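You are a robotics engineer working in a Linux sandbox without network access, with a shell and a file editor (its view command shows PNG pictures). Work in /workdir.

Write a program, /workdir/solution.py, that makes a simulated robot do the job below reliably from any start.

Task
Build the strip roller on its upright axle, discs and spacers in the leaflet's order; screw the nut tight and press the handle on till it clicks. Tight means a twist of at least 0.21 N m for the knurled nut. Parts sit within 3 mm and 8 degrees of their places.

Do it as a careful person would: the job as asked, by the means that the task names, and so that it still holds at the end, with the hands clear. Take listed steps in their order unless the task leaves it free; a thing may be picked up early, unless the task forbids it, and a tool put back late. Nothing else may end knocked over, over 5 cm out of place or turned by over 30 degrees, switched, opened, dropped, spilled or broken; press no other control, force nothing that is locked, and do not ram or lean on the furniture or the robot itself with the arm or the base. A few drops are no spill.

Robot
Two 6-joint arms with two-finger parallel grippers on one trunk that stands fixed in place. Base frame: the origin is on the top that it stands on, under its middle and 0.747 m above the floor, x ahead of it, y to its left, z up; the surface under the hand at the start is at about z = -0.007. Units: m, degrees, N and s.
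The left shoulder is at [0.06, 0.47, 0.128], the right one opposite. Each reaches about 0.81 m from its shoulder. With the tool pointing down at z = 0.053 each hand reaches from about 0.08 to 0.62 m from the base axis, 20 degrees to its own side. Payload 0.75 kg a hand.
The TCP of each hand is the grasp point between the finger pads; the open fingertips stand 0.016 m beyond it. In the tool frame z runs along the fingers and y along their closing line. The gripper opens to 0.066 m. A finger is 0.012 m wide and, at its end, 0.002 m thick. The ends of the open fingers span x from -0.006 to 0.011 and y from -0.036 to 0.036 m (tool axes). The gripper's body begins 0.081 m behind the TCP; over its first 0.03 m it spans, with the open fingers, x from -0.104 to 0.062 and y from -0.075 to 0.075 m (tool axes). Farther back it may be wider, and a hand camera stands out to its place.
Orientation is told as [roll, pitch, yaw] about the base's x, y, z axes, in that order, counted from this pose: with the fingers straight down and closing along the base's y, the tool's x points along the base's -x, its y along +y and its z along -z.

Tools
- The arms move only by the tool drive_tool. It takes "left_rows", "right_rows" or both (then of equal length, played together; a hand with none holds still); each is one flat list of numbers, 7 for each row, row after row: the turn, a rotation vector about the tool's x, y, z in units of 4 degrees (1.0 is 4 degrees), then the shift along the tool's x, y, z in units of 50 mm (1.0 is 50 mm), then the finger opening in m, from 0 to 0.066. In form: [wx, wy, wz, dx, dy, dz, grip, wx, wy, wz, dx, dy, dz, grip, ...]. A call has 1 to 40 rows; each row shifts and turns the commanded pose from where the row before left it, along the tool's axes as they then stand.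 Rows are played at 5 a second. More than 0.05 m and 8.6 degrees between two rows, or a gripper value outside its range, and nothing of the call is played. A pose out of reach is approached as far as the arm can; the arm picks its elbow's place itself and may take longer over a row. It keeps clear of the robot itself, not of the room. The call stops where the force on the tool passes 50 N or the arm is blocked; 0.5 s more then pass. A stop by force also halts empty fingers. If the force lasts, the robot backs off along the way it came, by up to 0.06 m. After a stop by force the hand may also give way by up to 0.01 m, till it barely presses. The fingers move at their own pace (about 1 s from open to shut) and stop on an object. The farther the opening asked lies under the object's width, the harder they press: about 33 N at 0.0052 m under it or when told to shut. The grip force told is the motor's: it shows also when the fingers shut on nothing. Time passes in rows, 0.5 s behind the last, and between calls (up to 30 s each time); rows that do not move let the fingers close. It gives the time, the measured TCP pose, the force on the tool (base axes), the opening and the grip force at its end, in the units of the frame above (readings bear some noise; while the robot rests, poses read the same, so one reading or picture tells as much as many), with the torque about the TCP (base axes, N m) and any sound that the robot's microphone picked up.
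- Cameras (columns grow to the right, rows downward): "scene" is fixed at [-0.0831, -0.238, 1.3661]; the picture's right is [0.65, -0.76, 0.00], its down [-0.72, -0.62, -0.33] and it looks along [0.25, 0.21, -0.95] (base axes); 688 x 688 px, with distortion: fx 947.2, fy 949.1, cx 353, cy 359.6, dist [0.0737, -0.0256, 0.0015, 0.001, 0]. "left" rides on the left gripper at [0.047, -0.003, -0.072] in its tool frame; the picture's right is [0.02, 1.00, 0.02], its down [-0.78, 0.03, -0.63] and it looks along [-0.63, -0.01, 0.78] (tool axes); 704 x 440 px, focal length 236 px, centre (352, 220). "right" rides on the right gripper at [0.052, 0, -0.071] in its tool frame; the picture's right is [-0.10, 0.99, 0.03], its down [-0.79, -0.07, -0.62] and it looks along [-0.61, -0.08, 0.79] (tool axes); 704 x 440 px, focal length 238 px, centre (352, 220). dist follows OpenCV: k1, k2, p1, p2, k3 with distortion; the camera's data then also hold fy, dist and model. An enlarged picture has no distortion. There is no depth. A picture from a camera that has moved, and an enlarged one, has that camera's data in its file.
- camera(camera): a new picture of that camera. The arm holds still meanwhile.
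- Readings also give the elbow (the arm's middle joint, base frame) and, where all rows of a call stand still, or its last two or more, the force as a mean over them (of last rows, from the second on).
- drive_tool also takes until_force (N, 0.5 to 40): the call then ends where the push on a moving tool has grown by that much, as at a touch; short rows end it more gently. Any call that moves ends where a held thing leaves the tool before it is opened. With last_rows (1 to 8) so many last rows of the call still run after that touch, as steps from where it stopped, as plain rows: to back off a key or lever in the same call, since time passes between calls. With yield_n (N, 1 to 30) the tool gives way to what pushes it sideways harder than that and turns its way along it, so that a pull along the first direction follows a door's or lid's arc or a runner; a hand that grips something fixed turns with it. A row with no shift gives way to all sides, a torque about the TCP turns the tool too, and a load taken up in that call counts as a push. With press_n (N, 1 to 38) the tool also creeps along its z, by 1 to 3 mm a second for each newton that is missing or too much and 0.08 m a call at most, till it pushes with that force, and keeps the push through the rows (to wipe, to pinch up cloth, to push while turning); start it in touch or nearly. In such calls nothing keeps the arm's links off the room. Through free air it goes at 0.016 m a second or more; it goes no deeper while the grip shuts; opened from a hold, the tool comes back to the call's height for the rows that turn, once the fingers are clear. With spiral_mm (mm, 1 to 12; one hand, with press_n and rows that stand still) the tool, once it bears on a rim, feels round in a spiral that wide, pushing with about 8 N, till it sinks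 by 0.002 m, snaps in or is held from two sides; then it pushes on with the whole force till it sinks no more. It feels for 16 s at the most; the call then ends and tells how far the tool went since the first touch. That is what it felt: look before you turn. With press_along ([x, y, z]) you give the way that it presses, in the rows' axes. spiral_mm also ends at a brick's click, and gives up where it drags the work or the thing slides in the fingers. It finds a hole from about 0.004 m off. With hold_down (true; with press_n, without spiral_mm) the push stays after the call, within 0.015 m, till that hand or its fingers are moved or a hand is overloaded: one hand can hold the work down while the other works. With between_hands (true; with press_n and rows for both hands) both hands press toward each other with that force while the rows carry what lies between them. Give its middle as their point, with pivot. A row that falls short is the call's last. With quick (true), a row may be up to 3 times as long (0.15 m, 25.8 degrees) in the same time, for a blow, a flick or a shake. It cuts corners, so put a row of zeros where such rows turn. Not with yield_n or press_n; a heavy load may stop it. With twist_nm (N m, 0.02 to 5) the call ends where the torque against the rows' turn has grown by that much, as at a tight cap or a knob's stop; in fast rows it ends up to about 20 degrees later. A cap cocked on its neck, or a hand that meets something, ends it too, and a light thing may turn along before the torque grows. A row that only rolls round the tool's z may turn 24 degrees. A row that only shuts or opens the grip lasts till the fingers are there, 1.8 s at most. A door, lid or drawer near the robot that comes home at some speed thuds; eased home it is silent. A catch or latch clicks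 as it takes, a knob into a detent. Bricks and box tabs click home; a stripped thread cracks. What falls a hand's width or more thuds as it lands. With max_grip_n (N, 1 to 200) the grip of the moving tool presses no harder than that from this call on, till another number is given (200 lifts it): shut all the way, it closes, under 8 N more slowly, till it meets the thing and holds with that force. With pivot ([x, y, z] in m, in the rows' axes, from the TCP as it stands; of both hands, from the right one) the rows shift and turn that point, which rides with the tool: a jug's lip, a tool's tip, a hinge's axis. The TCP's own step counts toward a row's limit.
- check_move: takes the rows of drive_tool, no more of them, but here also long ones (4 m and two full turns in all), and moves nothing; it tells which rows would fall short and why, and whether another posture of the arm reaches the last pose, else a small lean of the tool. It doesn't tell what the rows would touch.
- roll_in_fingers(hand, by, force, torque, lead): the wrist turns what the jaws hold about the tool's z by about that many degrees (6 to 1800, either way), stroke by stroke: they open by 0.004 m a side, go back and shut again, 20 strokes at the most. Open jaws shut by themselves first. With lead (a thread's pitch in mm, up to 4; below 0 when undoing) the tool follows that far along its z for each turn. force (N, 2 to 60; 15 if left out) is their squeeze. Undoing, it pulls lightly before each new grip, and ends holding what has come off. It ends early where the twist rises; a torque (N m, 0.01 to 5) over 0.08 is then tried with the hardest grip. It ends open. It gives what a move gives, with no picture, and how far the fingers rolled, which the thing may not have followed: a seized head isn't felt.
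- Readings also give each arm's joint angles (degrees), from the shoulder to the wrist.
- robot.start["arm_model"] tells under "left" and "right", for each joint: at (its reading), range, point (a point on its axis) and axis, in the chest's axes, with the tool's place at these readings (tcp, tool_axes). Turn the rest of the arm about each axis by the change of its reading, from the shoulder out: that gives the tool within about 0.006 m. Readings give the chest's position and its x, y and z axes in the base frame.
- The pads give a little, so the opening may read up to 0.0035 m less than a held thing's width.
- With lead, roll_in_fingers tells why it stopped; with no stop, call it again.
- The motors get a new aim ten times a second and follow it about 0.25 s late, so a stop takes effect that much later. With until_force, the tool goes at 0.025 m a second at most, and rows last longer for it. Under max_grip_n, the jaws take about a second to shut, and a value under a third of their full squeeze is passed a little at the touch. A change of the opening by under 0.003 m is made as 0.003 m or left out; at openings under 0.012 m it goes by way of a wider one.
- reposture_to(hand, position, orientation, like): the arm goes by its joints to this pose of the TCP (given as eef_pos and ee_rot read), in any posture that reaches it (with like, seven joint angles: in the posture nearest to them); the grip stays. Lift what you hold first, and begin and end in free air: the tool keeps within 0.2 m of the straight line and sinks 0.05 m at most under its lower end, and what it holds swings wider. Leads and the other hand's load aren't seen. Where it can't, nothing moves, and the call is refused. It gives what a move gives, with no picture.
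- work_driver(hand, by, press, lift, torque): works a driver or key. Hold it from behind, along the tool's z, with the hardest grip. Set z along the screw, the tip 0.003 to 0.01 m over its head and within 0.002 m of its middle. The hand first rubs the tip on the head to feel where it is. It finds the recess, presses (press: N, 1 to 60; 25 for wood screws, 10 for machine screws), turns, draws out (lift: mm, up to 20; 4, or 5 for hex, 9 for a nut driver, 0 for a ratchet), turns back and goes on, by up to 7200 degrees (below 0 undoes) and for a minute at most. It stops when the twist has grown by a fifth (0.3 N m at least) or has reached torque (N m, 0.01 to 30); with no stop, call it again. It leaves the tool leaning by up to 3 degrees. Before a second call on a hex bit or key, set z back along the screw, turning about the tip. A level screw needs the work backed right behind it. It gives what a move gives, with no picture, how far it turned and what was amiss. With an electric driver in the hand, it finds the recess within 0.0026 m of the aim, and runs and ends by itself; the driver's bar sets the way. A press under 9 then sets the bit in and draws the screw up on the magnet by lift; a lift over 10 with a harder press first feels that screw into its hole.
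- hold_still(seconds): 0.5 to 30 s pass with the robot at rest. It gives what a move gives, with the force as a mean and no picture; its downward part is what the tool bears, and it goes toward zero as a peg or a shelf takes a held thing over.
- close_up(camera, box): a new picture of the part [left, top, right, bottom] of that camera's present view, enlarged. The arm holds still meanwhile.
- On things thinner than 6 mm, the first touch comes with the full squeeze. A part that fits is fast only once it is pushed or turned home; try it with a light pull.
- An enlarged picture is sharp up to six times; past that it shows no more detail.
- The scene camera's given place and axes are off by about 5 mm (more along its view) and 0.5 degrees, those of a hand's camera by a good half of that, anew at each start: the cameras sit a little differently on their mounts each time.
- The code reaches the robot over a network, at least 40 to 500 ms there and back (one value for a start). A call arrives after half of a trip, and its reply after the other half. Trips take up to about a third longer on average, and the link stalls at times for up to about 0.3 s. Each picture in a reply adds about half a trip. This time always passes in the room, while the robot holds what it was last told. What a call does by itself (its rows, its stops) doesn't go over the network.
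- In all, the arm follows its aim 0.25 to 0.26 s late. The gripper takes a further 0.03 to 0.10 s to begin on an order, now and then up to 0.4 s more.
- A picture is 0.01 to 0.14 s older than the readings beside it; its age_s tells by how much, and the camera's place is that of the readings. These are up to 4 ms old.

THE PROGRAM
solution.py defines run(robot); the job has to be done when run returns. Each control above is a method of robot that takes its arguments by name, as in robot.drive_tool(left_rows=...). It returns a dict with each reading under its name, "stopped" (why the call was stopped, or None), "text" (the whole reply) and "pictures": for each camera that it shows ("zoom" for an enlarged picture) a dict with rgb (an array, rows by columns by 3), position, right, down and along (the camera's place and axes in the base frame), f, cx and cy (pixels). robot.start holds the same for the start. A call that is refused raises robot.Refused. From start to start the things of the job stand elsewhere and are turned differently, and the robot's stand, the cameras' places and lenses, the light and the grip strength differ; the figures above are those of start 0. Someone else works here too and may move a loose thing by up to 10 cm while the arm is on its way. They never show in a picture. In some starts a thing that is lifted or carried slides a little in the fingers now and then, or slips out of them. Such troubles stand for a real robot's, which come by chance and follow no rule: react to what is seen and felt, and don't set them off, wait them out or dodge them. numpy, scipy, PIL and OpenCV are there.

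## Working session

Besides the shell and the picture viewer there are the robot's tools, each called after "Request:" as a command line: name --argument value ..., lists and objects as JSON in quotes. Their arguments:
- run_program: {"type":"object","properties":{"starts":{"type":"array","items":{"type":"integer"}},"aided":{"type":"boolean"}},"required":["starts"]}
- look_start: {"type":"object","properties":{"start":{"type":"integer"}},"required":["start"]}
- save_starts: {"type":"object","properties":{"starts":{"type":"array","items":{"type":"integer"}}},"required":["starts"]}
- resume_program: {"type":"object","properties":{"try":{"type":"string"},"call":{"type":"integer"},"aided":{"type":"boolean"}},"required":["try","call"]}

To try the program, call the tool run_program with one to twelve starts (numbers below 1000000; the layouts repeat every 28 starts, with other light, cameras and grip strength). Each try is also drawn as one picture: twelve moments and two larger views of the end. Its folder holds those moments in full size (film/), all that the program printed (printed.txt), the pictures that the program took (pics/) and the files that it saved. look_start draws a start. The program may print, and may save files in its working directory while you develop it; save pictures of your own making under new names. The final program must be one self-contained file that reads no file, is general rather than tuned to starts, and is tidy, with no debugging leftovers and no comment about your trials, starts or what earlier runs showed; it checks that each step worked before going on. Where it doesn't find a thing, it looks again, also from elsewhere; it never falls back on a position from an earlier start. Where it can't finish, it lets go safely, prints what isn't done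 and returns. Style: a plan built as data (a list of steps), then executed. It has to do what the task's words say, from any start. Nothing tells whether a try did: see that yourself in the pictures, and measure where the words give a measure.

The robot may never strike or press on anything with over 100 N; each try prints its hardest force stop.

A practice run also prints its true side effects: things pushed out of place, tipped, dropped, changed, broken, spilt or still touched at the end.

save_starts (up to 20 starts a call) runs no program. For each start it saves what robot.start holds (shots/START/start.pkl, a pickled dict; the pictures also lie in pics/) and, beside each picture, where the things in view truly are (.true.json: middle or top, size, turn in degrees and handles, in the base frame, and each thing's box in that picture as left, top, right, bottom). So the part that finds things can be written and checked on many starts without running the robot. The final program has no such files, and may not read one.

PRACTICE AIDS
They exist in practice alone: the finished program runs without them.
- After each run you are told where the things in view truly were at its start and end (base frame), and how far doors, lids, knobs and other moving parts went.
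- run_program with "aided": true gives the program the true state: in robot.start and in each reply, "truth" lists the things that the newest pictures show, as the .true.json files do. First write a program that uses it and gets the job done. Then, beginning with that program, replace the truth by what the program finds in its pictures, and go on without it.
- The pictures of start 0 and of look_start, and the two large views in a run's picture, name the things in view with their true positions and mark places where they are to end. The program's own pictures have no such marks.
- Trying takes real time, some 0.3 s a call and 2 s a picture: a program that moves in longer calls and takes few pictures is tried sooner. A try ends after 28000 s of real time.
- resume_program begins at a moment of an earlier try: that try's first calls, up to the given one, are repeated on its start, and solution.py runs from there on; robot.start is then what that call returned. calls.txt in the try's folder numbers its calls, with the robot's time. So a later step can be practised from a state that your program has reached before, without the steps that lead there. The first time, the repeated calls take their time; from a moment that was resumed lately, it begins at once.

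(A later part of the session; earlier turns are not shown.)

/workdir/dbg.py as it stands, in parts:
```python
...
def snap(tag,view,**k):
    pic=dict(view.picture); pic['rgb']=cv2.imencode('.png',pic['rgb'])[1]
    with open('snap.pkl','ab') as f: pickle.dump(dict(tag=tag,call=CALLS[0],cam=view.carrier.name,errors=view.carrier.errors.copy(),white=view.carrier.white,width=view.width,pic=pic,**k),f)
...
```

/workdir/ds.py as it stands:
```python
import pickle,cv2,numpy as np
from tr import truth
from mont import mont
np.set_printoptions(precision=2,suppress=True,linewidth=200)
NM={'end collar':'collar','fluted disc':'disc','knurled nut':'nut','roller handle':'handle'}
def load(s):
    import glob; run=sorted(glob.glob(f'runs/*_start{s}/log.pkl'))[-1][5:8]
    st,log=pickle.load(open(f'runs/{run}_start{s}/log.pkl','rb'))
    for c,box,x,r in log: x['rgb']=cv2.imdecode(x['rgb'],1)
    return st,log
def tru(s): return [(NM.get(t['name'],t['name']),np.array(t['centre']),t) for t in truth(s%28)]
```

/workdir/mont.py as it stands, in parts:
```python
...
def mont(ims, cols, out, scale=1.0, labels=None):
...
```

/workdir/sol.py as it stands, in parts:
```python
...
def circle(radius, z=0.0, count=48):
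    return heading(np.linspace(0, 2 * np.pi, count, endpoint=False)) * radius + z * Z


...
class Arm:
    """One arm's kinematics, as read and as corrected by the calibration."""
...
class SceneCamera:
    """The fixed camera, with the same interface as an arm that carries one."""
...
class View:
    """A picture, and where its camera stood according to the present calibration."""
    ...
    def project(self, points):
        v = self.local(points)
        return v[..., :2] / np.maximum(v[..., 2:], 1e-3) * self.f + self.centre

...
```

```bash
cd /workdir && cat src/p3_map.py src/p4_room.py
```

```text
# ----------------------------------------------------------------------------- map and calibration

KIT = {"disc": 7, "narrow spacer": 4, "wide spacer": 2, "collar": 2, "nut": 1, "handle": 1}
LOOK_ALIKES = ["narrow spacer", "nut"]
USUAL_PLACES = [(kind, kind == "disc") for kind in KIT if kind != "handle"]


@dataclass(eq=False)
class Part:
    """A part at rest in one place; once it moves it becomes a new one."""
    kind: str
    p: np.ndarray
    R: np.ndarray = field(default_factory=lambda: np.eye(3))
    on_peg: bool = False
    there: bool = True
    hues: list = field(default_factory=list)

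    @property
    def upright(self):
        return self.R[2, 2] > 0.7

    @property
    def hue(self):
        return np.percentile(self.hues, 30)

    def points(self, scale):
        return scale * SHAPES[self.kind].surface @ self.R.T + self.p


class Map:
    """The parts on the table and the cameras' errors, adjusted together to all sightings."""

    def __init__(self, carriers):
        self.carriers = carriers
        self.parts, self.sightings = [], {}
        self.table, self.scale, self.scale_doubt = -0.005, 1.0, 0.1

    def loose(self, kind=None):
        return [part for part in self.parts if part.there and kind in (None, part.kind)]

    def rest_height(self, kind, on_peg=False):
        return self.table + self.scale * (SHAPES[kind].height / 2 + PEG_SEAT * on_peg)

    def times_seen(self, part):
        return sum(key[1] is part for key in self.sightings)

    def measure(self, view, kind, guess, reach):
        """Where an upright part lies by its outline alone, or None if it is not there."""
        if not view.sees(guess) or view.pixel_size(guess) > 0.2 * SHAPES[kind].radius:
            return None
        ray = unit(guess - view.c)
        side = unit(np.cross(ray, Z + 1e-3 * X))
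        depth = norm(guess - view.c) * self.scale_doubt + reach
        shifts = [2 * reach * side, 2 * reach * np.cross(ray, side), depth * ray]
        p, _, support = fit_part([view], kind, self.scale, guess, np.eye(3), reach, shifts)
        if support > 0.72 and abs((p - guess) @ ray) < 1.5 * depth and has_colour(view, kind, self.scale, p):
            return p
        return None

    def record(self, view, part, p, kind=None):
        v, blur, radius = view.local(p), view.pixel_size(p), SHAPES[kind or part.kind].radius
        doubts = np.hypot(0.25 * blur, 0.00025) / norm(v), np.hypot(0.5 * blur + 1500 * blur ** 2, 0.00005) / radius
        self.sightings[view.key, part] = (view.carrier, np.r_[view.state, v / (self.scale * radius), doubts])
        part.hues.append(np.median(yellowness(face_tones(view, part.kind, self.scale, p))))

    def resight(self, view, reach=0.004):
        """Records every known part that the picture shows where it is expected."""
        for part in self.loose():
            p = self.measure(view, part.kind, part.p, reach) if part.upright else None
            if p is not None:
                self.record(view, part, p)

    def lock_on(self, view, doubt, least):
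        """Records known parts in a picture from a camera that is not calibrated yet."""
        parts = [part for part in self.loose() if part.kind != "collar" and part.upright]
        marks = [(part.p + 0.004 * Z, "orange", 7e-5) if part.kind == "disc"
                 else (part.p, SHAPES[part.kind].colour, 6e-4) for part in parts]
        pairs = align_to_blobs(view, marks, doubt)
        for k, ray in pairs.items() if len(pairs) >= least else ():
            guess = view.c + ray * norm(marks[k][0] - view.c) + parts[k].p - marks[k][0]
            p = self.measure(view, parts[k].kind, guess, 0.004)
            if p is not None:
                self.record(view, parts[k], p)

    def discover(self, view, places=USUAL_PLACES):
        """Finds upright parts, given as (kind, on a peg), anywhere in a picture."""
        scales = [self.scale] if self.scale_doubt < 0.05 else [0.95, 1.0, 1.05]
        wanted = [(kind, s, self.rest_height(kind, peg) + SHAPES[kind].height / 2)
                  for kind, peg in places for s in (scales if peg else [self.scale])]
        found = []
        for kind, s, guess, _ in sorted(ring_candidates(view, wanted), key=lambda c: -c[3]):
            steep = unit(view.c - guess)[2] > 0.4
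            if not steep or any(norm(guess - part.p) < 0.02 for part in found) or not has_colour(view, kind, s, guess):
                continue
            peg = guess[2] > self.rest_height(kind) + PEG_SEAT / 2
            if kind == "disc" and peg != has_peg(view, guess):
                continue
            p = self.measure(view, kind, guess, 0.002)
            if p is None:
                continue
            place = view.on_plane(view.project(p), self.rest_height(kind, peg))
            known = [part for part in self.loose() if norm(part.p - place) < 0.015
                     and (part.kind == kind or {part.kind, kind} == set(LOOK_ALIKES))]
            part = known[0] if known else Part(kind, place, on_peg=peg)
            if not known:
                self.parts.append(part)
            self.record(view, part, p, kind)
            found.append(part)
        return found

    def sort_out(self):
        """Drops false finds beyond the kit's numbers, and tells the nut from the narrow spacers."""
        for kinds in (["disc"], ["wide spacer"], ["collar"], LOOK_ALIKES):
            parts = sorted((part for part in self.parts if part.kind in kinds), key=self.times_seen, reverse=True)
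            for k, part in enumerate(parts):
                if k >= sum(KIT[kind] for kind in kinds) or self.times_seen(part) < 3:
                    self.parts.remove(part)
        alike = sorted((part for part in self.parts if part.kind in LOOK_ALIKES), key=lambda part: part.hue)
        for part in alike:
            part.kind = "narrow spacer"
        if len(alike) > 1 and alike[-1].hue > alike[-2].hue + 0.1 or len(alike) == sum(map(KIT.get, LOOK_ALIKES)):
            alike[-1].kind = "nut"

    def adjust(self):
        """Solves for the cameras' errors, the table's height, the kit's size and the places."""
        parts = [part for part in self.parts if self.times_seen(part)]
        if not parts:
            return
        index = {part: k for k, part in enumerate(parts)}
        lifts = np.array([SHAPES[part.kind].height / 2 + PEG_SEAT * part.on_peg for part in parts])
        radii = np.array([[SHAPES[part.kind].radius] for part in parts])
        groups = []
        for carrier in self.carriers:
            own = [(index[part], row) for (_, part), (c, row) in self.sightings.items()
                   if c is carrier and part in index]
            if own:
                groups.append((carrier, *map(np.array, zip(*own))))
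        cuts = np.cumsum([len(c.spread) for c in self.carriers])
        spread = np.concatenate([c.spread for c in self.carriers] + [[0.01, 0.05], np.full(2 * len(parts), 0.05)])
        prior = np.concatenate([c.prior for c in self.carriers] + [[-0.005, 1.0]] + [part.p[:2] for part in parts])

        def misses(x):
            *errors, rest = np.split(prior + x * spread, cuts)
            for carrier, values in zip(self.carriers, errors):
                carrier.errors = values
            self.table, self.scale = rest[:2]
            places = np.c_[rest[2:].reshape(-1, 2), self.table + self.scale * lifts]
            out = []
            for carrier, which, rows in groups:
                c, C = carrier.camera_pose(rows[:, :6])
                v, seen = ((places[which] - c)[:, None] @ C)[:, 0], rows[:, 6:9] * self.scale * radii[which]
                out.append(np.c_[(unit(v) - unit(seen)) / rows[:, 9:10], np.log(norm(v) / norm(seen)) / rows[:, 10]])
            return np.vstack(out), places

        x = np.concatenate([c.errors for c in self.carriers] + [[self.table, self.scale], prior[cuts[-1] + 2:]])
        x = (x - prior) / spread
        for _ in range(12):
            miss = misses(x)[0]
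            J = np.array([(misses(x + 1e-4 * d)[0] - miss).ravel() for d in np.eye(len(x))]).T * 1e4
            usual = np.concatenate([np.full(len(m), max(2.0, np.median(norm(m))))
                                    for m in np.split(miss, np.cumsum([len(g[1]) for g in groups])[:-1])])
            w = np.repeat(1 / (1 + (norm(miss) / usual) ** 2), 4)
            step = np.linalg.solve(J.T * w @ J + np.eye(len(x)), -J.T @ (w * miss.ravel()) - x)
            x = x + step
            if np.abs(step).max() < 0.005:
                break
        self.misses, places = misses(x)
        for part, p in zip(parts, places):
            part.p = p


def has_peg(view, p):
    spots = np.vstack([circle(0.002, z, 8) for z in (0.002, 0.005)]) + p
    return colour_mask(view.sample(view.project(spots)) * 1.5, "orange").mean() > 0.4



# ----------------------------------------------------------------------------- the rest of the table

def stereo_points(view, others):
    """Edge points of a picture, placed in depth by matching them in pictures taken beside it."""
    slope = np.abs(np.gradient(view.tones[..., 0], axis=1))
    keep = (slope > 0.016) & (slope >= cv2.dilate(slope, np.ones((3, 5))))
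    pixels = np.argwhere(keep & ~ndimage.binary_dilation(view.fingers, iterations=3))[:, ::-1]
    pixels = pixels[::len(pixels) // 4000 + 1]
    patches = pixels[:, None] + np.mgrid[-3:4, -2:3:2].reshape(2, -1).T
    rays = view.rays(patches).astype(np.float32)
    depths = 1 / np.linspace(1 / 0.14, 1 / 0.9, 130)

    def shades(picture, u):
        values = picture.sample(u)[..., 0]
        return values - 0.8 * values.mean(axis=1, keepdims=True)

    own = shades(view, patches)
    cost = np.array([np.max([norm(shades(other, other.project(view.c + depth * rays)) - own) for other in others], axis=0)
                     for depth in depths]) / norm(own - own.mean(axis=1, keepdims=True))
    best = cost.argmin(axis=0)
    rival = np.where(np.abs(np.arange(len(depths))[:, None] - best) > 3, cost, np.inf).min(axis=0)
    return (view.c + depths[best, None] * view.rays(pixels))[cost.min(axis=0) < 0.75 * np.minimum(rival, 1)]


def point_cloud(sweeps):
    """Surface points on which the pictures of more than one place agree."""
    sets = [stereo_points(b, [a, c]) for sweep in sweeps for a, b, c in zip(sweep, sweep[1:], sweep[2:])]
    points = np.vstack(sets)
    points = points[sum(cKDTree(own).query(points)[0] < 0.008 for own in sets) >= 2]
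    return points[cKDTree(points).query(points, k=5)[0][:, -1] < 0.025]


def warm_map(views, height, cell=0.002):
    """For each spot of a level plane, the share of the pictures that show it in a warm colour."""
    grid = lattice([*TABLE_LOW, height], [*TABLE_HIGH, height], cell)[:, :, 0]
    warm, seen = np.zeros((2, *grid.shape[:2]), np.float32)
    for view in views:
        sees = view.sees(grid)
        warm += sees & colour_mask(view.sample(view.project(grid)) * 1.2, "orange")
        seen += sees
    return grid, warm / np.maximum(seen, 1)


def find_rectangles(grid, share, depth, width, yaws, count):
    """The places and turns at which a filled rectangle matches the map best, with their scores."""
    cell = grid[1, 0, 0] - grid[0, 0, 0]
    half = int(np.hypot(depth, width) / 2 / cell) + 6
    offsets = np.dstack([*np.mgrid[-half:half + 1, -half:half + 1] * cell])
    scores = []
    for yaw in yaws:
        outside = np.max(np.abs(offsets @ about(2, yaw)[:2, :2]) - [depth / 2, width / 2], axis=-1)
        inner, outer = np.clip(-outside / cell, 0, 1), np.clip(outside / cell, 0, 1) * (outside < 0.008)
        scores.append(cv2.filter2D(share ** 2, -1, inner / inner.sum() - outer / outer.sum()))
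    best, turn = np.max(scores, axis=0), np.argmax(scores, axis=0)
    peaks = sorted(map(tuple, np.argwhere((best == cv2.dilate(best, np.ones((25, 25)))) & (best > 0.1))),
                   key=lambda k: -best[k])
    return [(grid[k].copy(), yaws[turn[k]], best[k]) for k in peaks[:count]]


def lying(yaw):
    """The axes of a part that lies on its side, its z pointing along the heading yaw."""
    return about(2, yaw) @ about(1, np.pi / 2)


def fit_lying(views, kind, scale, p, R, reach, rise=0.001):
    return fit_part(views, kind, scale, p, R, reach, np.diag([0.01, 0.01, rise]), [0.3 * Z])


def find_handles(views, scale, table):
    """Places where the handle may lie, the likeliest first."""
    shape = SHAPES["handle"]
    grid, share = warm_map(views, table + scale * shape.radius)
    found = []
    for p, yaw, score in find_rectangles(grid, share, scale * shape.height, 2 * scale * shape.radius,
                                         np.arange(0, 180, 6) * DEG, 8):
        near = sorted((view for view in views if view.sees(p)), key=lambda view: view.pixel_size(p))[:5]
        if near:
            p, R, support = fit_lying(near, "handle", scale, p, lying(yaw), 0.004)
            found.append((support + 0.3 * score, p, R))
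    return [(p, R) for score, p, R in sorted(found, key=lambda item: -item[0]) if score > 0.65]


STAND_PLATE = np.array([0.080, 0.124, 0.008])
STAND_BLOCK = np.array([0.068, 0.076, 0.052])


@dataclass
class Leaflet:
    """The leaflet's plane: its lower left corner, its axes as the reader sees them, and its width."""
    corner: np.ndarray
    right: np.ndarray
    up: np.ndarray
    width: float

    def at(self, u, v):
        """Points of the page, in units of its width."""
        return self.corner + self.width * (np.multiply.outer(u, self.right) + np.multiply.outer(v, self.up))


def find_leaflet(cloud, stand, table):
    """The leaning page nearest to the stand."""
    points = cloud[(cloud[:, 2] > table + 0.03) & (norm((cloud - stand)[:, :2]) > 0.08)]
    near = points[norm((points - stand)[:, :2]) < 0.38]
    if len(near) < 100:
        raise Trouble("the leaflet is not to be seen")
    a, b, c = near[np.random.default_rng(0).integers(len(near), size=(3, 400))]
    normals = unit(np.cross(b - a, c - a))
    close = np.abs(normals @ near.T - np.sum(normals * a, axis=1)[:, None]) < 0.005
    page = near[close[np.argmax(close.sum(axis=1) * (norm(normals) > 0.5))]]
    middle = page.mean(axis=0)
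    normal = np.linalg.svd(page - middle, full_matrices=False)[2][2]
    normal *= np.sign(normal @ (stand - middle))
    right = unit(np.cross(Z, normal))
    up = np.cross(normal, right)
    along = np.sort((points[np.abs((points - middle) @ normal) < 0.007] - middle) @ right)
    along = max(np.split(along, np.nonzero(np.diff(along) > 0.045)[0] + 1), key=len)
    left_edge, right_edge = np.percentile(along, [0.7, 99.3])
    return Leaflet(middle + left_edge * right + (table - middle[2]) / up[2] * up, right, up, right_edge - left_edge)


PAGE_HEIGHT = 0.73
SPACER_ICONS = [(0.713, 0.625), (0.95, 0.625), (0.24, 0.42), (0.477, 0.42), (0.713, 0.42), (0.95, 0.42)]


def read_spacers(leaflet, views):
    """The spacers of the leaflet's frames 3 to 8, each None if its icon cannot be made out."""
    across, upward = np.meshgrid(np.linspace(-0.05, 0.05, 30), np.linspace(-0.04, 0.04, 24))
    spacers = []
    for u, v in SPACER_ICONS:
        patch = leaflet.at(u + across, v + upward)
        tones = [1.3 * view.sample(view.project(patch)) for view in views if view.sees(patch).all()]
        votes = {kind: sum(0.04 < colour_mask(t, SHAPES[kind].colour).mean() < 0.4 for t in tones)
                 for kind in ("narrow spacer", "wide spacer")}
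        spacers.append(max(votes, key=votes.get) if max(votes.values()) > 2 * min(votes.values()) else None)
    return spacers


FLANGE_HEIGHT, SHAFT_LENGTH, THREAD_LENGTH = 0.076, 0.146, 0.034
FLANGE_RADIUS, SHAFT_RADIUS, THREAD_RADIUS = 0.015, 0.005, 0.004


class Axle:
    """The line from the middle of the axle's flange to its tip, and the parts stacked on it."""

    def __init__(self, stand, yaw, scale):
        self.stand, self.yaw, self.scale = stand, yaw, scale
        self.foot = stand + scale * FLANGE_HEIGHT * Z
        self.tip = self.foot + scale * (SHAFT_LENGTH + THREAD_LENGTH) * Z
        self.stack, self.filled = [], 0.0

    @property
    def up(self):
        return unit(self.tip - self.foot)

    @property
    def axes(self):
        return swing(Z, self.up) @ about(2, self.yaw)

    def seat(self, kind):
        """Where the middle of the next part belongs."""
        return self.foot + (self.filled + self.scale * SHAPES[kind].height / 2) * self.up

    def fit(self, views, reach):
        """Moves the line to where the pictures show it; gives the share of edges found."""
        length, s = norm(self.tip - self.foot), self.scale
        shoulder = length - s * THREAD_LENGTH

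        def body(view):
            side = unit(np.cross(self.tip - view.c, Z))
            lines = [(r * k * side + a * Z, r * k * side + b * Z, count) for k in (-s, s) for r, a, b, count in
                     ((SHAFT_RADIUS, self.filled + 0.004, shoulder - 0.004, 40),
                      (THREAD_RADIUS, max(shoulder, self.filled) + 0.004, length - 0.003, 20)) if b > a]
            ends = [np.vstack([circle(s * THREAD_RADIUS - 0.0005, length), circle(s * THREAD_RADIUS, length - 0.0005),
                               circle(s * THREAD_RADIUS, length - 0.003)])]
            if not self.stack:
                ends.append(np.vstack([circle(s * FLANGE_RADIUS), circle(s * FLANGE_RADIUS, -0.004 * s)]))
            return lines, ends

        def placed(points, x):
            share = points[:, 2:] / length
            foot, tip = self.foot + np.r_[x[:2], x[4]], self.tip + np.r_[x[:2] + x[2:4], x[4] + x[5]]
            return points * [1, 1, 0] + foot * (1 - share) + tip * share

        def model(view, x):
            lines, ends = body(view)
            pieces = [segment(view, *placed(np.array([a, b]), x), count) for a, b, count in lines]
            pieces += [outline(view, placed(end, x), 40) for end in ends]
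            points, normals = pieces[len(lines)]
            cap = normals @ unit(view.project(self.tip + 0.01 * Z) - view.project(self.tip)) > 0.2
            pieces[len(lines)] = points[cap], normals[cap]
            points, normals = map(np.vstack, zip(*pieces))
            heights = np.outer(points[:, 2] - self.foot[2], Z)
            return lambda y: points + placed(heights, y) - placed(heights, x), normals

        x, support = fit_edges(views, model, [reach] * 5 + [0.0001 if self.stack else reach], reach)
        if support > 0.5:
            self.foot, self.tip = placed(np.outer([0, length], Z), x)
        return support

    def points(self):
        """Points on the axle and on what it carries."""
        rods = [(self.scale * SHAFT_RADIUS, 0.0, norm(self.tip - self.foot)), (0.018, -0.025, 0.0)]
        rods += [(self.scale * SHAPES[kind].radius * (1.4 if SHAPES[kind].square else 1.0), low, high)
                 for kind, low, high in self.stack]
        return np.vstack([circle(radius, 0.0, int(900 * radius) + 2) + self.foot + height * self.up
                          for radius, low, high in rods for height in lattice([low], [high], 0.006)])

    def stand_points(self):
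        boxes = [lattice(size * [-0.5, -0.5, 0], size * [0.5, 0.5, 1], 0.006) for size in (STAND_PLATE, STAND_BLOCK)]
        return np.vstack([box.reshape(-1, 3) for box in boxes]) @ about(2, self.yaw).T + self.stand
```

```bash
cd /workdir && cat src/p5_motion.py src/p6_job.py; cat cs.py fake.py tr.py mont.py
```

```text
# ----------------------------------------------------------------------------- moving a hand

SAG = np.radians([0, 1.5, 2.1, 1.8, 2.1, 0])  # how far each joint hangs, per metre of lever
FRICTION = np.radians([0.28, 0.45, 0.38, 0.16, 0.14, 0.25])  # how far each joint trails its aim


class Hand(Arm):
    """Drives one arm through joint readings, making up for its sag and friction."""

    def __init__(self, robot, name):
        super().__init__(name, robot.start)
        self.robot, self.opening, self.load = robot, OPEN, None
        self.lead = np.zeros(6)  # how far the aim is ahead of each joint, sag aside
        self.note(robot.start)

    def note(self, reply):
        self.q = self.inverse(*self.read_pose(reply))
        if np.isnan(self.q).any():
            self.q = self.signs * np.radians(reply[self.name + "_joint angles"])[JOINTS]
        self.width = reply[self.name + "_width"]
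        self.force = np.array(reply[self.name + "_contact_force"])
        self.torque = np.array(reply[self.name + "_wrist_torque"])
        self.text = reply["text"]

    @property
    def pose(self):
        return self.true_pose(self.q)

    def allows(self, q):
        """Whether joint readings are within range, with neither elbow nor wrist quite straight."""
        inside = np.all((q > self.limits[:, 0] + 3 * DEG) & (q < self.limits[:, 1] - 3 * DEG), axis=-1)
        return inside & (q[..., 2] > 34 * DEG) & (q[..., 4] > 15 * DEG) & (np.abs(q[..., 3]) < 140 * DEG)

    def posture(self, bearing, radius, height, lean, roll=0.0, tilt=0.0):
        """Joint readings for a pose given from the shoulder; bearings count toward the other arm."""
        yaw = -self.side * np.asarray(bearing)
        p = self.shoulder * [1, 1, 0] + heading(yaw) * np.asarray(radius)[..., None] + np.multiply.outer(height, Z)
        R = about(2, yaw) @ about(0, self.side * tilt) @ about(1, -lean) @ about(2, self.side * roll) @ DOWN
        return self.inverse(p, R)

    def sag(self, q):
        q = np.asarray(q)[..., None, :]
        return SAG * (self.forward(q)[0] - self.forward(q + 1e-5 * np.eye(6))[0])[..., 2] / 1e-5

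    def play(self, rows, **options):
        for first in range(0, len(rows), 40):
            flat = np.c_[rows, np.full(len(rows), self.opening)][first:first + 40].ravel().tolist()
            reply = self.robot.drive_tool(**{self.name + "_rows": flat}, **options)
            self.note(reply)
            if reply["stopped"]:
                self.lead = np.zeros(6)
                raise Trouble(f"the {self.name} hand was stopped: {reply['stopped']}")

    def follow(self, path, speed=1.0, touching=False):
        """Moves through joint readings. While touching, the aim is kept however far the arm trails."""
        path = np.vstack([self.q, path])
        if np.isnan(path).any():
            raise Trouble(f"a pose is out of the {self.name} hand's reach")
        lengths = self.rows_through(path)
        lengths = np.max([norm(lengths[:, :3]) / 1.5, norm(lengths[:, 3:]) / 0.65,
                          np.abs(np.diff(path, axis=0)).max(axis=1) / (7 * DEG)], axis=0) / speed
        along = np.r_[0, np.cumsum(lengths + 1e-9)]
        k = np.arange(int(along[-1]) + 3 if along[-1] > 0.2 else 1) + 0.5
        paces = np.r_[0, np.cumsum(np.minimum(np.minimum(k, k[::-1]) / 2, 1))]
        path = np.array([np.interp(paces / paces[-1] * along[-1], along, joint) for joint in path.T]).T
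        leads = [self.lead]
        for step in np.diff(path, axis=0):
            leads.append(np.clip(leads[-1] + 15 * step, -FRICTION, FRICTION))
        aims = path - self.sag(path) + leads
        self.play(self.rows_through(aims))
        self.lead = aims[-1] + self.sag(self.q) - self.q
        if not touching:
            moved = np.abs(self.q - path[0]) > 0.07 * DEG
            self.lead = np.where(moved, leads[-1], np.clip(self.lead, -FRICTION, FRICTION))
            if norm(self.forward(self.q)[0] - self.forward(path[-1])[0]) > 0.03:
                raise Trouble(f"the {self.name} hand did not get where it was sent")

    def rows_through(self, path):
        p, R = self.forward(path)
        back = np.swapaxes(R[:-1], 1, 2)
        return np.c_[rotvec(back @ R[1:]) / (4 * DEG), apply(back, np.diff(p, axis=0)) / 0.05]

    def move(self, p, R, speed=0.4, touching=False):
        """Moves the tool on a straight line."""
        start, turn = self.pose
        share = np.linspace(0, 1, 21)[1:, None]
        path = self.joints_for(start + share * (p - start), rot(share * rotvec(R @ turn.T)) @ turn)
        self.follow(path, speed, touching)

    def settle(self, p, R, tolerance):
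        """Moves to a pose in free air, and again till it is within tolerance along x, y and z."""
        for _ in range(8):
            if norm((self.pose[0] - p) / tolerance) < 1 and norm(rotvec(self.pose[1] @ R.T)) < 0.8 * DEG:
                break
            self.move(p, R)

    def grip(self, opening, **options):
        self.opening = float(np.clip(opening, 0, OPEN))
        self.play(np.zeros((2, 6)), **options)

    def look(self, points=None):
        return take_picture(self.robot, self, self.q, points)


def take_picture(robot, carrier, state, points=None):
    """A new picture, enlarged to just hold the points if any are given."""
    if points is None:
        return View(carrier, robot.camera(camera=carrier.name)["pictures"][carrier.name])
    whole = View(carrier, robot.start["pictures"][carrier.name])
    whole.state = state
    pixels = np.clip(whole.update().project(points), 0, whole.size)
    size = whole.size * np.clip(np.max(np.ptp(pixels, axis=0) / whole.size), 1 / 6, 1)
    low = np.clip((pixels.min(axis=0) + pixels.max(axis=0) - size) / 2, 0, whole.size - size)
    box = [int(round(edge)) for edge in (*low, *(low + size))]
    return View(carrier, robot.close_up(camera=carrier.name, box=box)["pictures"]["zoom"])


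def around(point, radius):
    return point + radius * unit(lattice([-1] * 3, [1] * 3, 1).reshape(-1, 3))


# ----------------------------------------------------------------------------- keeping clear

def hand_spheres(width):
    """Spheres (x, y, z, radius) that cover the gripper, in tool axes."""
    back = np.array([0, 0.007, 0.016, 0.028, 0.043, 0.062, 0.082])
    radius = 0.005 + 0.23 * back
    fingers = [np.c_[np.full(7, 0.003), side * (width / 2 + radius - 0.002), 0.012 - back, radius] for side in (-1, 1)]
    rail = [[x, y, -0.098, 0.022] for x in (-0.015, 0.012) for y in np.linspace(-0.058, 0.058, 5)]
    cameras = [[-0.083, 0, -0.108, 0.029], [-0.05, 0, -0.115, 0.018], [0.054, 0, -0.08, 0.015]]
    return np.vstack(fingers + [rail, cameras, [[0, 0, z, 0.04] for z in (-0.135, -0.17, -0.2)]])


class Obstacles:
    """Points on everything that a hand has to keep clear of, above the table."""

    AMPLE = 0.035

    def __init__(self, points, table):
        self.tree, self.table = cKDTree(points, compact_nodes=False, balanced_tree=False), table

    def distance(self, points, limit=0.08):
        return np.minimum(self.tree.query(points, distance_upper_bound=limit)[0], limit)

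    def clearance(self, hand, q, fine=False, width=None):
        """The least gap around hand, load and forearm; negative where the arm cannot be.

        In fine work the fingers may come down to the table, and their gaps count threefold.
        """
        valid = hand.allows(q)
        spheres = hand_spheres(hand.width if width is None else width)
        if hand.load is not None and not fine:
            spheres = np.vstack([spheres, np.insert(hand.load.points(), 3, 0.002, axis=1)])
        elbow, wrist, p, R = hand.links(q[valid])
        forearm = wrist[:, None] + np.linspace(0.15, 1, 6)[:, None] * (elbow - wrist)[:, None]
        centres = np.concatenate([p[:, None] + spheres[:, :3] @ np.swapaxes(R, 1, 2), forearm], axis=1)
        radii = np.r_[spheres[:, 3], np.full(6, 0.04)]
        exact = fine & (radii < 0.012)
        gaps = np.minimum(self.distance(centres), np.where(exact, 1.0, centres[..., 2] - self.table)) - radii
        least = np.full(valid.shape, -1.0)
        least[valid] = np.minimum(np.min(gaps * np.where(exact, 3, 1), axis=1), self.AMPLE)
        return least

    def route(self, hand, goal):
        """Joint readings that lead to the goal with as much room as there is."""
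        ends = np.array([hand.q, goal])
        p, R = hand.true_pose(ends)
        inward = unit((hand.shoulder - p) * [1, 1, 0])
        near = [hand.joints_for(p + up * Z - back * R[..., 2] + home * inward, R)
                for up in (0, 0.05, 0.12, 0.22) for back in (0, 0.06) for home in (0, 0.08)][1:]
        rng = np.random.default_rng(0)
        bearings = np.sort(-hand.side * ends[:, 0]) + [-0.3, 0.3]
        far = hand.posture(*rng.uniform([bearings[0], 0.2, 0.12, 0], [bearings[1], 0.55, 0.44, 1.1], (160, 4)).T)
        far[:, 5] = rng.choice([*ends[:, 5], ends[:, 5].mean(), 0], len(far))
        nodes = np.vstack(near + [far])
        nodes = np.vstack([ends, nodes[self.clearance(hand, nodes) > 0.012]])
        at_ends = np.maximum(self.clearance(hand, ends), -0.02)

        def passable(a, b, room):
            path = np.linspace(a, b, int(np.abs(b - a).max() / (1.5 * DEG)) + 3)
            away = norm(hand.true_pose(path)[0][:, None] - p) + 0.03 * norm(path[:, None] - ends)
            needed = np.minimum(np.min(at_ends + 0.15 * away, axis=1) - 0.004, room)
            return np.all((self.clearance(hand, path) >= needed) | (away[:, 0] < 0.015))

        for room in (0.03, 0.02, 0.01):
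            lengths = norm((nodes[:, None] - nodes) * [1, 1, 1, 0.4, 0.4, 0.2]) + 0.05
            for _ in range(300):
                before = dijkstra(lengths, indices=0, return_predecessors=True)[1]
                if before[1] < 0:
                    break
                stops = [1]
                while stops[0] != 0:
                    stops.insert(0, before[stops[0]])
                blocked = [(a, b) for a, b in zip(stops, stops[1:]) if not passable(nodes[a], nodes[b], room)]
                if not blocked:
                    return np.vstack([np.linspace(nodes[a], nodes[b], 40) for a, b in zip(stops, stops[1:])])
                for a, b in blocked:
                    lengths[a, b] = lengths[b, a] = 0
        raise Trouble(f"there is no free way for the {hand.name} hand")


# ----------------------------------------------------------------------------- getting to know the table

PARK = (-5 * DEG, 0.27, 0.35, 0.0)
SWEEPS = [[(bearing * DEG, 0.28, 0.35, -2 * DEG) for bearing in range(-10, 96, 15)],
          [(bearing * DEG, 0.31, 0.38, 22 * DEG) for bearing in range(88, -12, -14)]]
TWISTED = [(30 * DEG, 0.30, 0.35, -5 * DEG, -50 * DEG, -25 * DEG), (70 * DEG, 0.30, 0.35, 0.0, 70 * DEG, 25 * DEG)]


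class Workplace:
    """The two hands, what they know of the table, and how they get about and look at things."""

    def __init__(self, robot):
        self.robot = robot
        self.scene = SceneCamera(robot.start)
        self.hands = [Hand(robot, name) for name in ("left", "right")]
        self.map = Map([self.scene] + self.hands)
        self.rng = np.random.default_rng(0)
        self.fixtures = self.axle = self.leaflet = self.active = None
        self.views = []

    def obstacles(self, without=None, axle=True):
        points = [self.fixtures] + [part.points(self.map.scale) for part in self.map.loose() if part is not without]
        return Obstacles(np.vstack(points + [self.axle.points()] * axle), self.map.table)

    def travel(self, hand, goal):
        """Takes a hand to given joint readings, after parking the other one."""
        if self.active not in (None, hand):
            self.park()
        self.active = hand
        hand.follow(self.obstacles().route(hand, goal), speed=0.7 if hand.load else 1.0)

    def park(self):
        if self.active is not None:
            self.travel(self.active, self.active.posture(*PARK))
            self.active = None

    def scene_views(self):
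        size = np.array(self.robot.start["pictures"]["scene"]["rgb"].shape[1::-1])
        corners = [np.array([i, j]) * 0.31 for i in range(3) for j in range(3)]
        boxes = [np.r_[size * corner, size * (corner + 0.38)].astype(int).tolist() for corner in corners]
        return [View(self.scene, self.robot.close_up(camera="scene", box=box)["pictures"]["zoom"]) for box in boxes]

    def survey(self):
        """Looks the table over from above everything on it, and maps what is there."""
        def visit(hand, postures, look=True):
            for posture in postures:
                hand.follow(np.linspace(hand.q, hand.posture(*posture), 40))
                yield hand.look() if look else None

        for hand in self.hands:
            list(visit(hand, [(-hand.side * hand.q[0], *PARK[1:]), PARK], look=False))
        own, sweeps = {self.scene: self.scene_views()}, []
        for hand in self.hands:
            sweeps += [list(visit(hand, postures)) for postures in SWEEPS]
            own[hand] = sweeps[-2] + sweeps[-1] + list(visit(hand, TWISTED + [PARK]))
        for carrier, views in own.items():
            carrier.white = white_of(views)
            self.views += views
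        self.calibrate(own)
        self.find_fixtures(sweeps)

    def calibrate(self, own):
        for view in own[self.scene]:
            self.map.discover(view)
        self.map.adjust()
        for hand in self.hands:
            shift, support = camera_shift(hand, own[hand])
            if support > 0.5:
                hand.prior[12:], hand.errors[12:], hand.spread[12:] = shift, shift, 0.0004
            for doubt, least in ((5 * DEG, 4), (1.5 * DEG, 3)):
                for view in own[hand]:
                    self.map.lock_on(view.update(), doubt, least)
                self.map.adjust()
            self.map.scale_doubt = 0.04
            for view in own[hand]:
                self.map.discover(view.update())
            self.map.adjust()
        self.map.sort_out()
        for view in self.views:
            self.map.resight(view.update())
        self.map.adjust()
        for view in self.views:
            view.update()

    def find_fixtures(self, sweeps):
        """Finds the stand, the handle and the leaflet, and notes all that is to stay where it is."""
        table, scale = self.map.table, self.map.scale
        stands = find_rectangles(*warm_map(self.views, table + STAND_PLATE[2]), *STAND_PLATE[:2],
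                                 np.arange(-90, 90, 1.5) * DEG, 1)
        if not stands or stands[0][2] < 0.4:
            raise Trouble("the axle's stand is not to be seen")
        self.axle = Axle(np.r_[stands[0][0][:2], table], stands[0][1], scale)
        self.map.parts += [Part("handle", p, R) for p, R in find_handles(self.views, scale, table)[:1]]
        cloud = point_cloud(sweeps)
        self.leaflet = find_leaflet(cloud, self.axle.stand, table)
        foreign = (cloud[:, 2] > table - 0.008) & (cloud[:, 2] < 0.3)
        foreign &= cKDTree(self.axle.stand_points()[:, :2]).query(cloud[:, :2])[0] > 0.012
        for part in self.map.parts:
            foreign &= cKDTree(part.points(scale)).query(cloud)[0] > 0.016
        columns = [np.c_[cloud[foreign, :2], np.maximum(cloud[foreign, 2] - drop, table)] for drop in np.arange(0, 0.3, 0.01)]
        page = self.leaflet.at(*lattice([-0.01, 0], [1.01, PAGE_HEIGHT], 0.02).reshape(-1, 2).T)
        pegs = [part.p + circle(0.005, z, 5) for part in self.map.parts if part.on_peg for z in (-0.005, 0.004, 0.012)]
        trunk = [circle(0.06 if z < 0.09 else 0.04, z, 24) for z in np.arange(0, 0.6, 0.015)]
        self.fixtures = np.vstack([np.unique(np.round(np.vstack(columns) / 0.005), axis=0) * 0.005,
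                                   page, self.axle.stand_points(), *pegs, *trunk])

    def viewpoint(self, hand, target, distance, merit, size=0.03):
        """The best joint readings from which a hand's camera sees the target, and their merit."""
        count = 600
        bearing = np.arctan2(*(target - hand.shoulder)[1::-1])
        yaw, lean, tilt = self.rng.uniform([bearing - 2.8, -0.6, -0.5], [bearing + 2.8, 1.1, 0.5], (count, 3)).T
        R = about(2, yaw) @ about(0, tilt) @ attitude(0.0, lean)
        camera = hand.true_mount()[0]
        sight = R @ unit(TIP + 0.015 * X - camera)
        q = hand.joints_for(target - distance * sight - R @ camera, R)
        obstacles = self.obstacles()
        line = target - sight[:, None] * np.linspace(size, distance, 12)[:, None]
        good = (obstacles.clearance(hand, q) > 0.025) & (obstacles.distance(line).min(axis=1) > 0.008)
        scores = np.where(good, merit(sight, q), -np.inf)
        return q[scores.argmax()], scores.max()
from sol import *
from ds import *
import time,sys
def cached(s):
    st,log=load(s)
    C={'scene':SceneCamera(st),'left':Arm('left',st),'right':Arm('right',st)}
    e,table,scale,parts=pickle.load(open(f'cache/{s}.pkl','rb'))
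    for n in C: C[n].errors,C[n].white=e[n]
    V={n:[View(c,x) for m,box,x,r in log if m==n and (box or n!='scene')] for n,c in C.items()}
    return st,C,V,table,scale,parts
def aimed(v,p,w,h,res=0.0005,draw=()):
    """virtual picture looking at p, w x h metres"""
    d=unit(p-v.c); r=unit(np.cross(d,Z)); u=np.cross(r,d)
    a,b=np.meshgrid(np.arange(-w/2,w/2,res),np.arange(h/2,-h/2,-res))
    px=v.project(p+a[...,None]*r+b[...,None]*u).astype(np.float32)
    im=np.ascontiguousarray(cv2.remap(v.rgb,px,None,cv2.INTER_CUBIC)[:,:,::-1])
    for P in draw:
        q=v.c+(P-v.c)*((p-v.c)@d/((P-v.c)@d))[:,None]-p
        for x,y in zip((q@r+w/2)/res,(h/2-q@u)/res): cv2.circle(im,(int(x*16),int(y*16)),10,(0,0,255),-1,cv2.LINE_AA,4)
    return im
def stand0(V,table):
    G=np.dstack(np.meshgrid(np.arange(0,0.7,0.002),np.arange(-0.3,0.5,0.002),table+0.008,indexing='ij'))
    num=0;den=0.5
    for v in sum(V.values(),[]):
        px=v.project(G); t=v.sample(px); ok=v.shows(px)&(t[...,0]>np.percentile(v.tones[...,0],80)-0.9)
        num=num+ok*colour_mask(t,'orange'); den=den+ok
    W=(num/den).astype(np.float32)**2
    i,j=np.mgrid[-45:46,-45:46]*0.002; best=[]
    for a in np.arange(-20,20,1)*DEG:
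        d=np.maximum(abs(i*np.cos(a)+j*np.sin(a))-0.04,abs(j*np.cos(a)-i*np.sin(a))-0.062)
        k=np.clip(-d/0.002,-1,1)*(abs(d)<0.008)
        S=cv2.filter2D(W,-1,k/abs(k).sum()*2); m=np.unravel_index(S.argmax(),S.shape); best.append((S[m],a,G[m]))
    return max(best,key=lambda b:b[0])
from cs import *
st,log=load(31)
class Fake:
    start=st
    def __init__(s):
        s.A={h:Arm(h,st) for h in('left','right')}; s.P={h:a.read_pose(st) for h,a in s.A.items()}
    def drive_tool(s,**k):
        r=dict(st,stopped=None)
        for h in s.A:
            p,R=s.P[h]
            for row in np.reshape(k.get(h+'_rows',[]),(-1,7)):
                assert norm(row[:3])*4<8.6 and norm(row[3:6])<1,row
                p=p+R@row[3:6]*0.05; R=R@rot(row[:3]*4*DEG)
            s.P[h]=p,R; r[h+'_eef_pos']=p; r[h+'_ee_rot']=Rotation.from_matrix(R@DOWN).as_euler('xyz',degrees=True)
        return r
w=Workplace(Fake())
_,C,V,table,scale,parts=cached(31)
w.views=sum(V.values(),[]); w.map.table,w.map.scale=table,scale; w.map.parts=[Part(k,p,on_peg=g) for k,p,g,n in parts]; sw=[]
for h in('left','right'):
    R=[v for v in V[h] if v.f<300]; sw+=[R[:8],R[8:17]]
w.find_fixtures(sw); print(read_spacers(w.leaflet,w.views),len(w.fixtures))
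for hand in w.hands:
    for P in [PARK]+SWEEPS[0][:1]+SWEEPS[1][:1]+TWISTED+[PARK]:
        q=hand.posture(*P); print(q/DEG,hand.allows(q)); hand.follow(np.linspace(hand.q,q,40))
for hand in w.hands:
    for part in w.map.parts[::2]:
        t=time.time(); q,sc=w.viewpoint(hand,part.p,0.17,lambda s,q:s@-Z,0.05); t1=time.time()
        if sc>-9: w.travel(hand,q)
        print(hand.name,part.kind,'%.2f %.2f %.2f'%(sc,t1-t,time.time()-t1))
print(w.axle.fit([v for v in w.views if v.sees(w.axle.tip)],0.004),w.axle.foot,w.axle.tip)
import json,glob,collections,pickle,numpy as np
def truth(i):
    T={}
    for f in glob.glob(f'shots/{i}/pics/*.true.json'):
        for t in json.load(open(f))['things']:
            T[(t['name'],tuple(t.get('centre',t.get('top',[]))))]=t
    return list(T.values())
if __name__=='__main__':
    A=collections.defaultdict(list)
    for i in range(28):
        T=truth(i)
        s=pickle.load(open(f'shots/{i}/start.pkl','rb'))
        print(i,dict(collections.Counter(t['name'][:6] for t in T)), s['pictures']['scene']['position'].round(2), round(s['pictures']['scene']['f']))
        for t in T: A[t['name']].append(t)
    for n,L in A.items():
        c=np.array([t['centre'] for t in L]); z=np.array([t['size'] for t in L])
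        print(n,len(L),c.min(0),c.max(0),z.min(0),z.max(0),set(t['tilt'] for t in L), set(k for t in L for k in t))
import sys, cv2, numpy as np
def mont(ims, cols, out, scale=1.0, labels=None):
    ims=[cv2.imread(i) if isinstance(i,str) else i for i in ims]
    ims=[cv2.resize(i,None,fx=scale,fy=scale,interpolation=cv2.INTER_AREA if scale<1 else cv2.INTER_CUBIC) if scale!=1 else i.copy() for i in ims]
    h=max(i.shape[0] for i in ims); w=max(i.shape[1] for i in ims)
    rows=(len(ims)+cols-1)//cols
    M=np.zeros((rows*h,cols*w,3),np.uint8)
    for k,i in enumerate(ims):
        if i.ndim==2: i=cv2.cvtColor(i,cv2.COLOR_GRAY2BGR)
        i=np.ascontiguousarray(i)
        if labels: cv2.putText(i,str(labels[k]),(4,16),0,0.55,(0,255,255),2)
        M[k//cols*h:k//cols*h+i.shape[0],k%cols*w:k%cols*w+i.shape[1]]=i
    cv2.imwrite(out,M)
if __name__=='__main__':
    mont(sys.argv[4:],int(sys.argv[2]),sys.argv[1],float(sys.argv[3]),[s.split('/')[-1][:-4] for s in sys.argv[4:]])
```

```bash
cd /workdir && cat > sn.py <<'EOF'
from sol import *
import pickle, sys, glob
from mont import mont
from cs import aimed
np.set_printoptions(precision=2,suppress=True,linewidth=200)
def snaps(run):
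    run=glob.glob(f'runs/{run}*')[0]
    st=pickle.load(open(run+'/start.pkl','rb')); out=[]
    with open(run+'/snap.pkl','rb') as f:
        while True:
            try: d=pickle.load(f)
            except EOFError: break
            c=SceneCamera(st) if d['cam']=='scene' else Arm(d['cam'],st)
            c.errors,c.white,c.width=d['errors'],d['white'],d['width']
            pic=dict(d['pic']); pic['rgb']=cv2.imdecode(pic['rgb'],1)
            d['v']=View(c,pic); out.append(d)
    return out
def bgr(v,draw=()):
    im=np.ascontiguousarray(v.rgb[:,:,::-1])
    for P in draw:
        for x,y in v.project(P): cv2.circle(im,(int(x*16),int(y*16)),12,(0,0,255),-1,cv2.LINE_AA,4)
    return im
EOF
cat > t11.py <<'EOF'
from sn import *
S=snaps('011_start35')
print([(d['tag'],d.get('kind'),d['cam']) for d in S])
P=[d for d in S if d['tag']=='part'][:12]
mont([bgr(d['v']) for d in P],3,'v/a.png',0.7,[d['kind'] for d in P])
P=[d for d in S if d['tag']=='axle'][:6]
mont([bgr(d['v']) for d in P],2,'v/b.png',1)
EOF
python3 t11.py
```

```text
[('part', 'disc', 'left'), ('part', 'disc', 'left'), ('part', 'narrow spacer', 'left'), ('part', 'narrow spacer', 'left'), ('part', 'wide spacer', 'left'), ('part', 'wide spacer', 'left'), ('part', 'collar', 'left'), ('part', 'collar', 'left'), ('part', 'nut', 'left'), ('part', 'nut', 'left'), ('part', 'handle', 'left'), ('part', 'handle', 'left'), ('axle', None, 'left'), ('axle', None, 'left'), ('axle', None, 'left'), ('axle', None, 'left'), ('axle', None, 'left'), ('axle', None, 'left'), ('part', 'disc', 'right'), ('part', 'disc', 'right'), ('part', 'narrow spacer', 'right'), ('part', 'narrow spacer', 'right'), ('part', 'wide spacer', 'right'), ('part', 'wide spacer', 'right'), ('part', 'collar', 'right'), ('part', 'collar', 'right'), ('part',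 'nut', 'right'), ('part', 'nut', 'right'), ('part', 'handle', 'right'), ('part', 'handle', 'right'), ('axle', None, 'right'), ('axle', None, 'right'), ('axle', None, 'right'), ('axle', None, 'right'), ('axle', None, 'right'), ('axle', None, 'right')]
```

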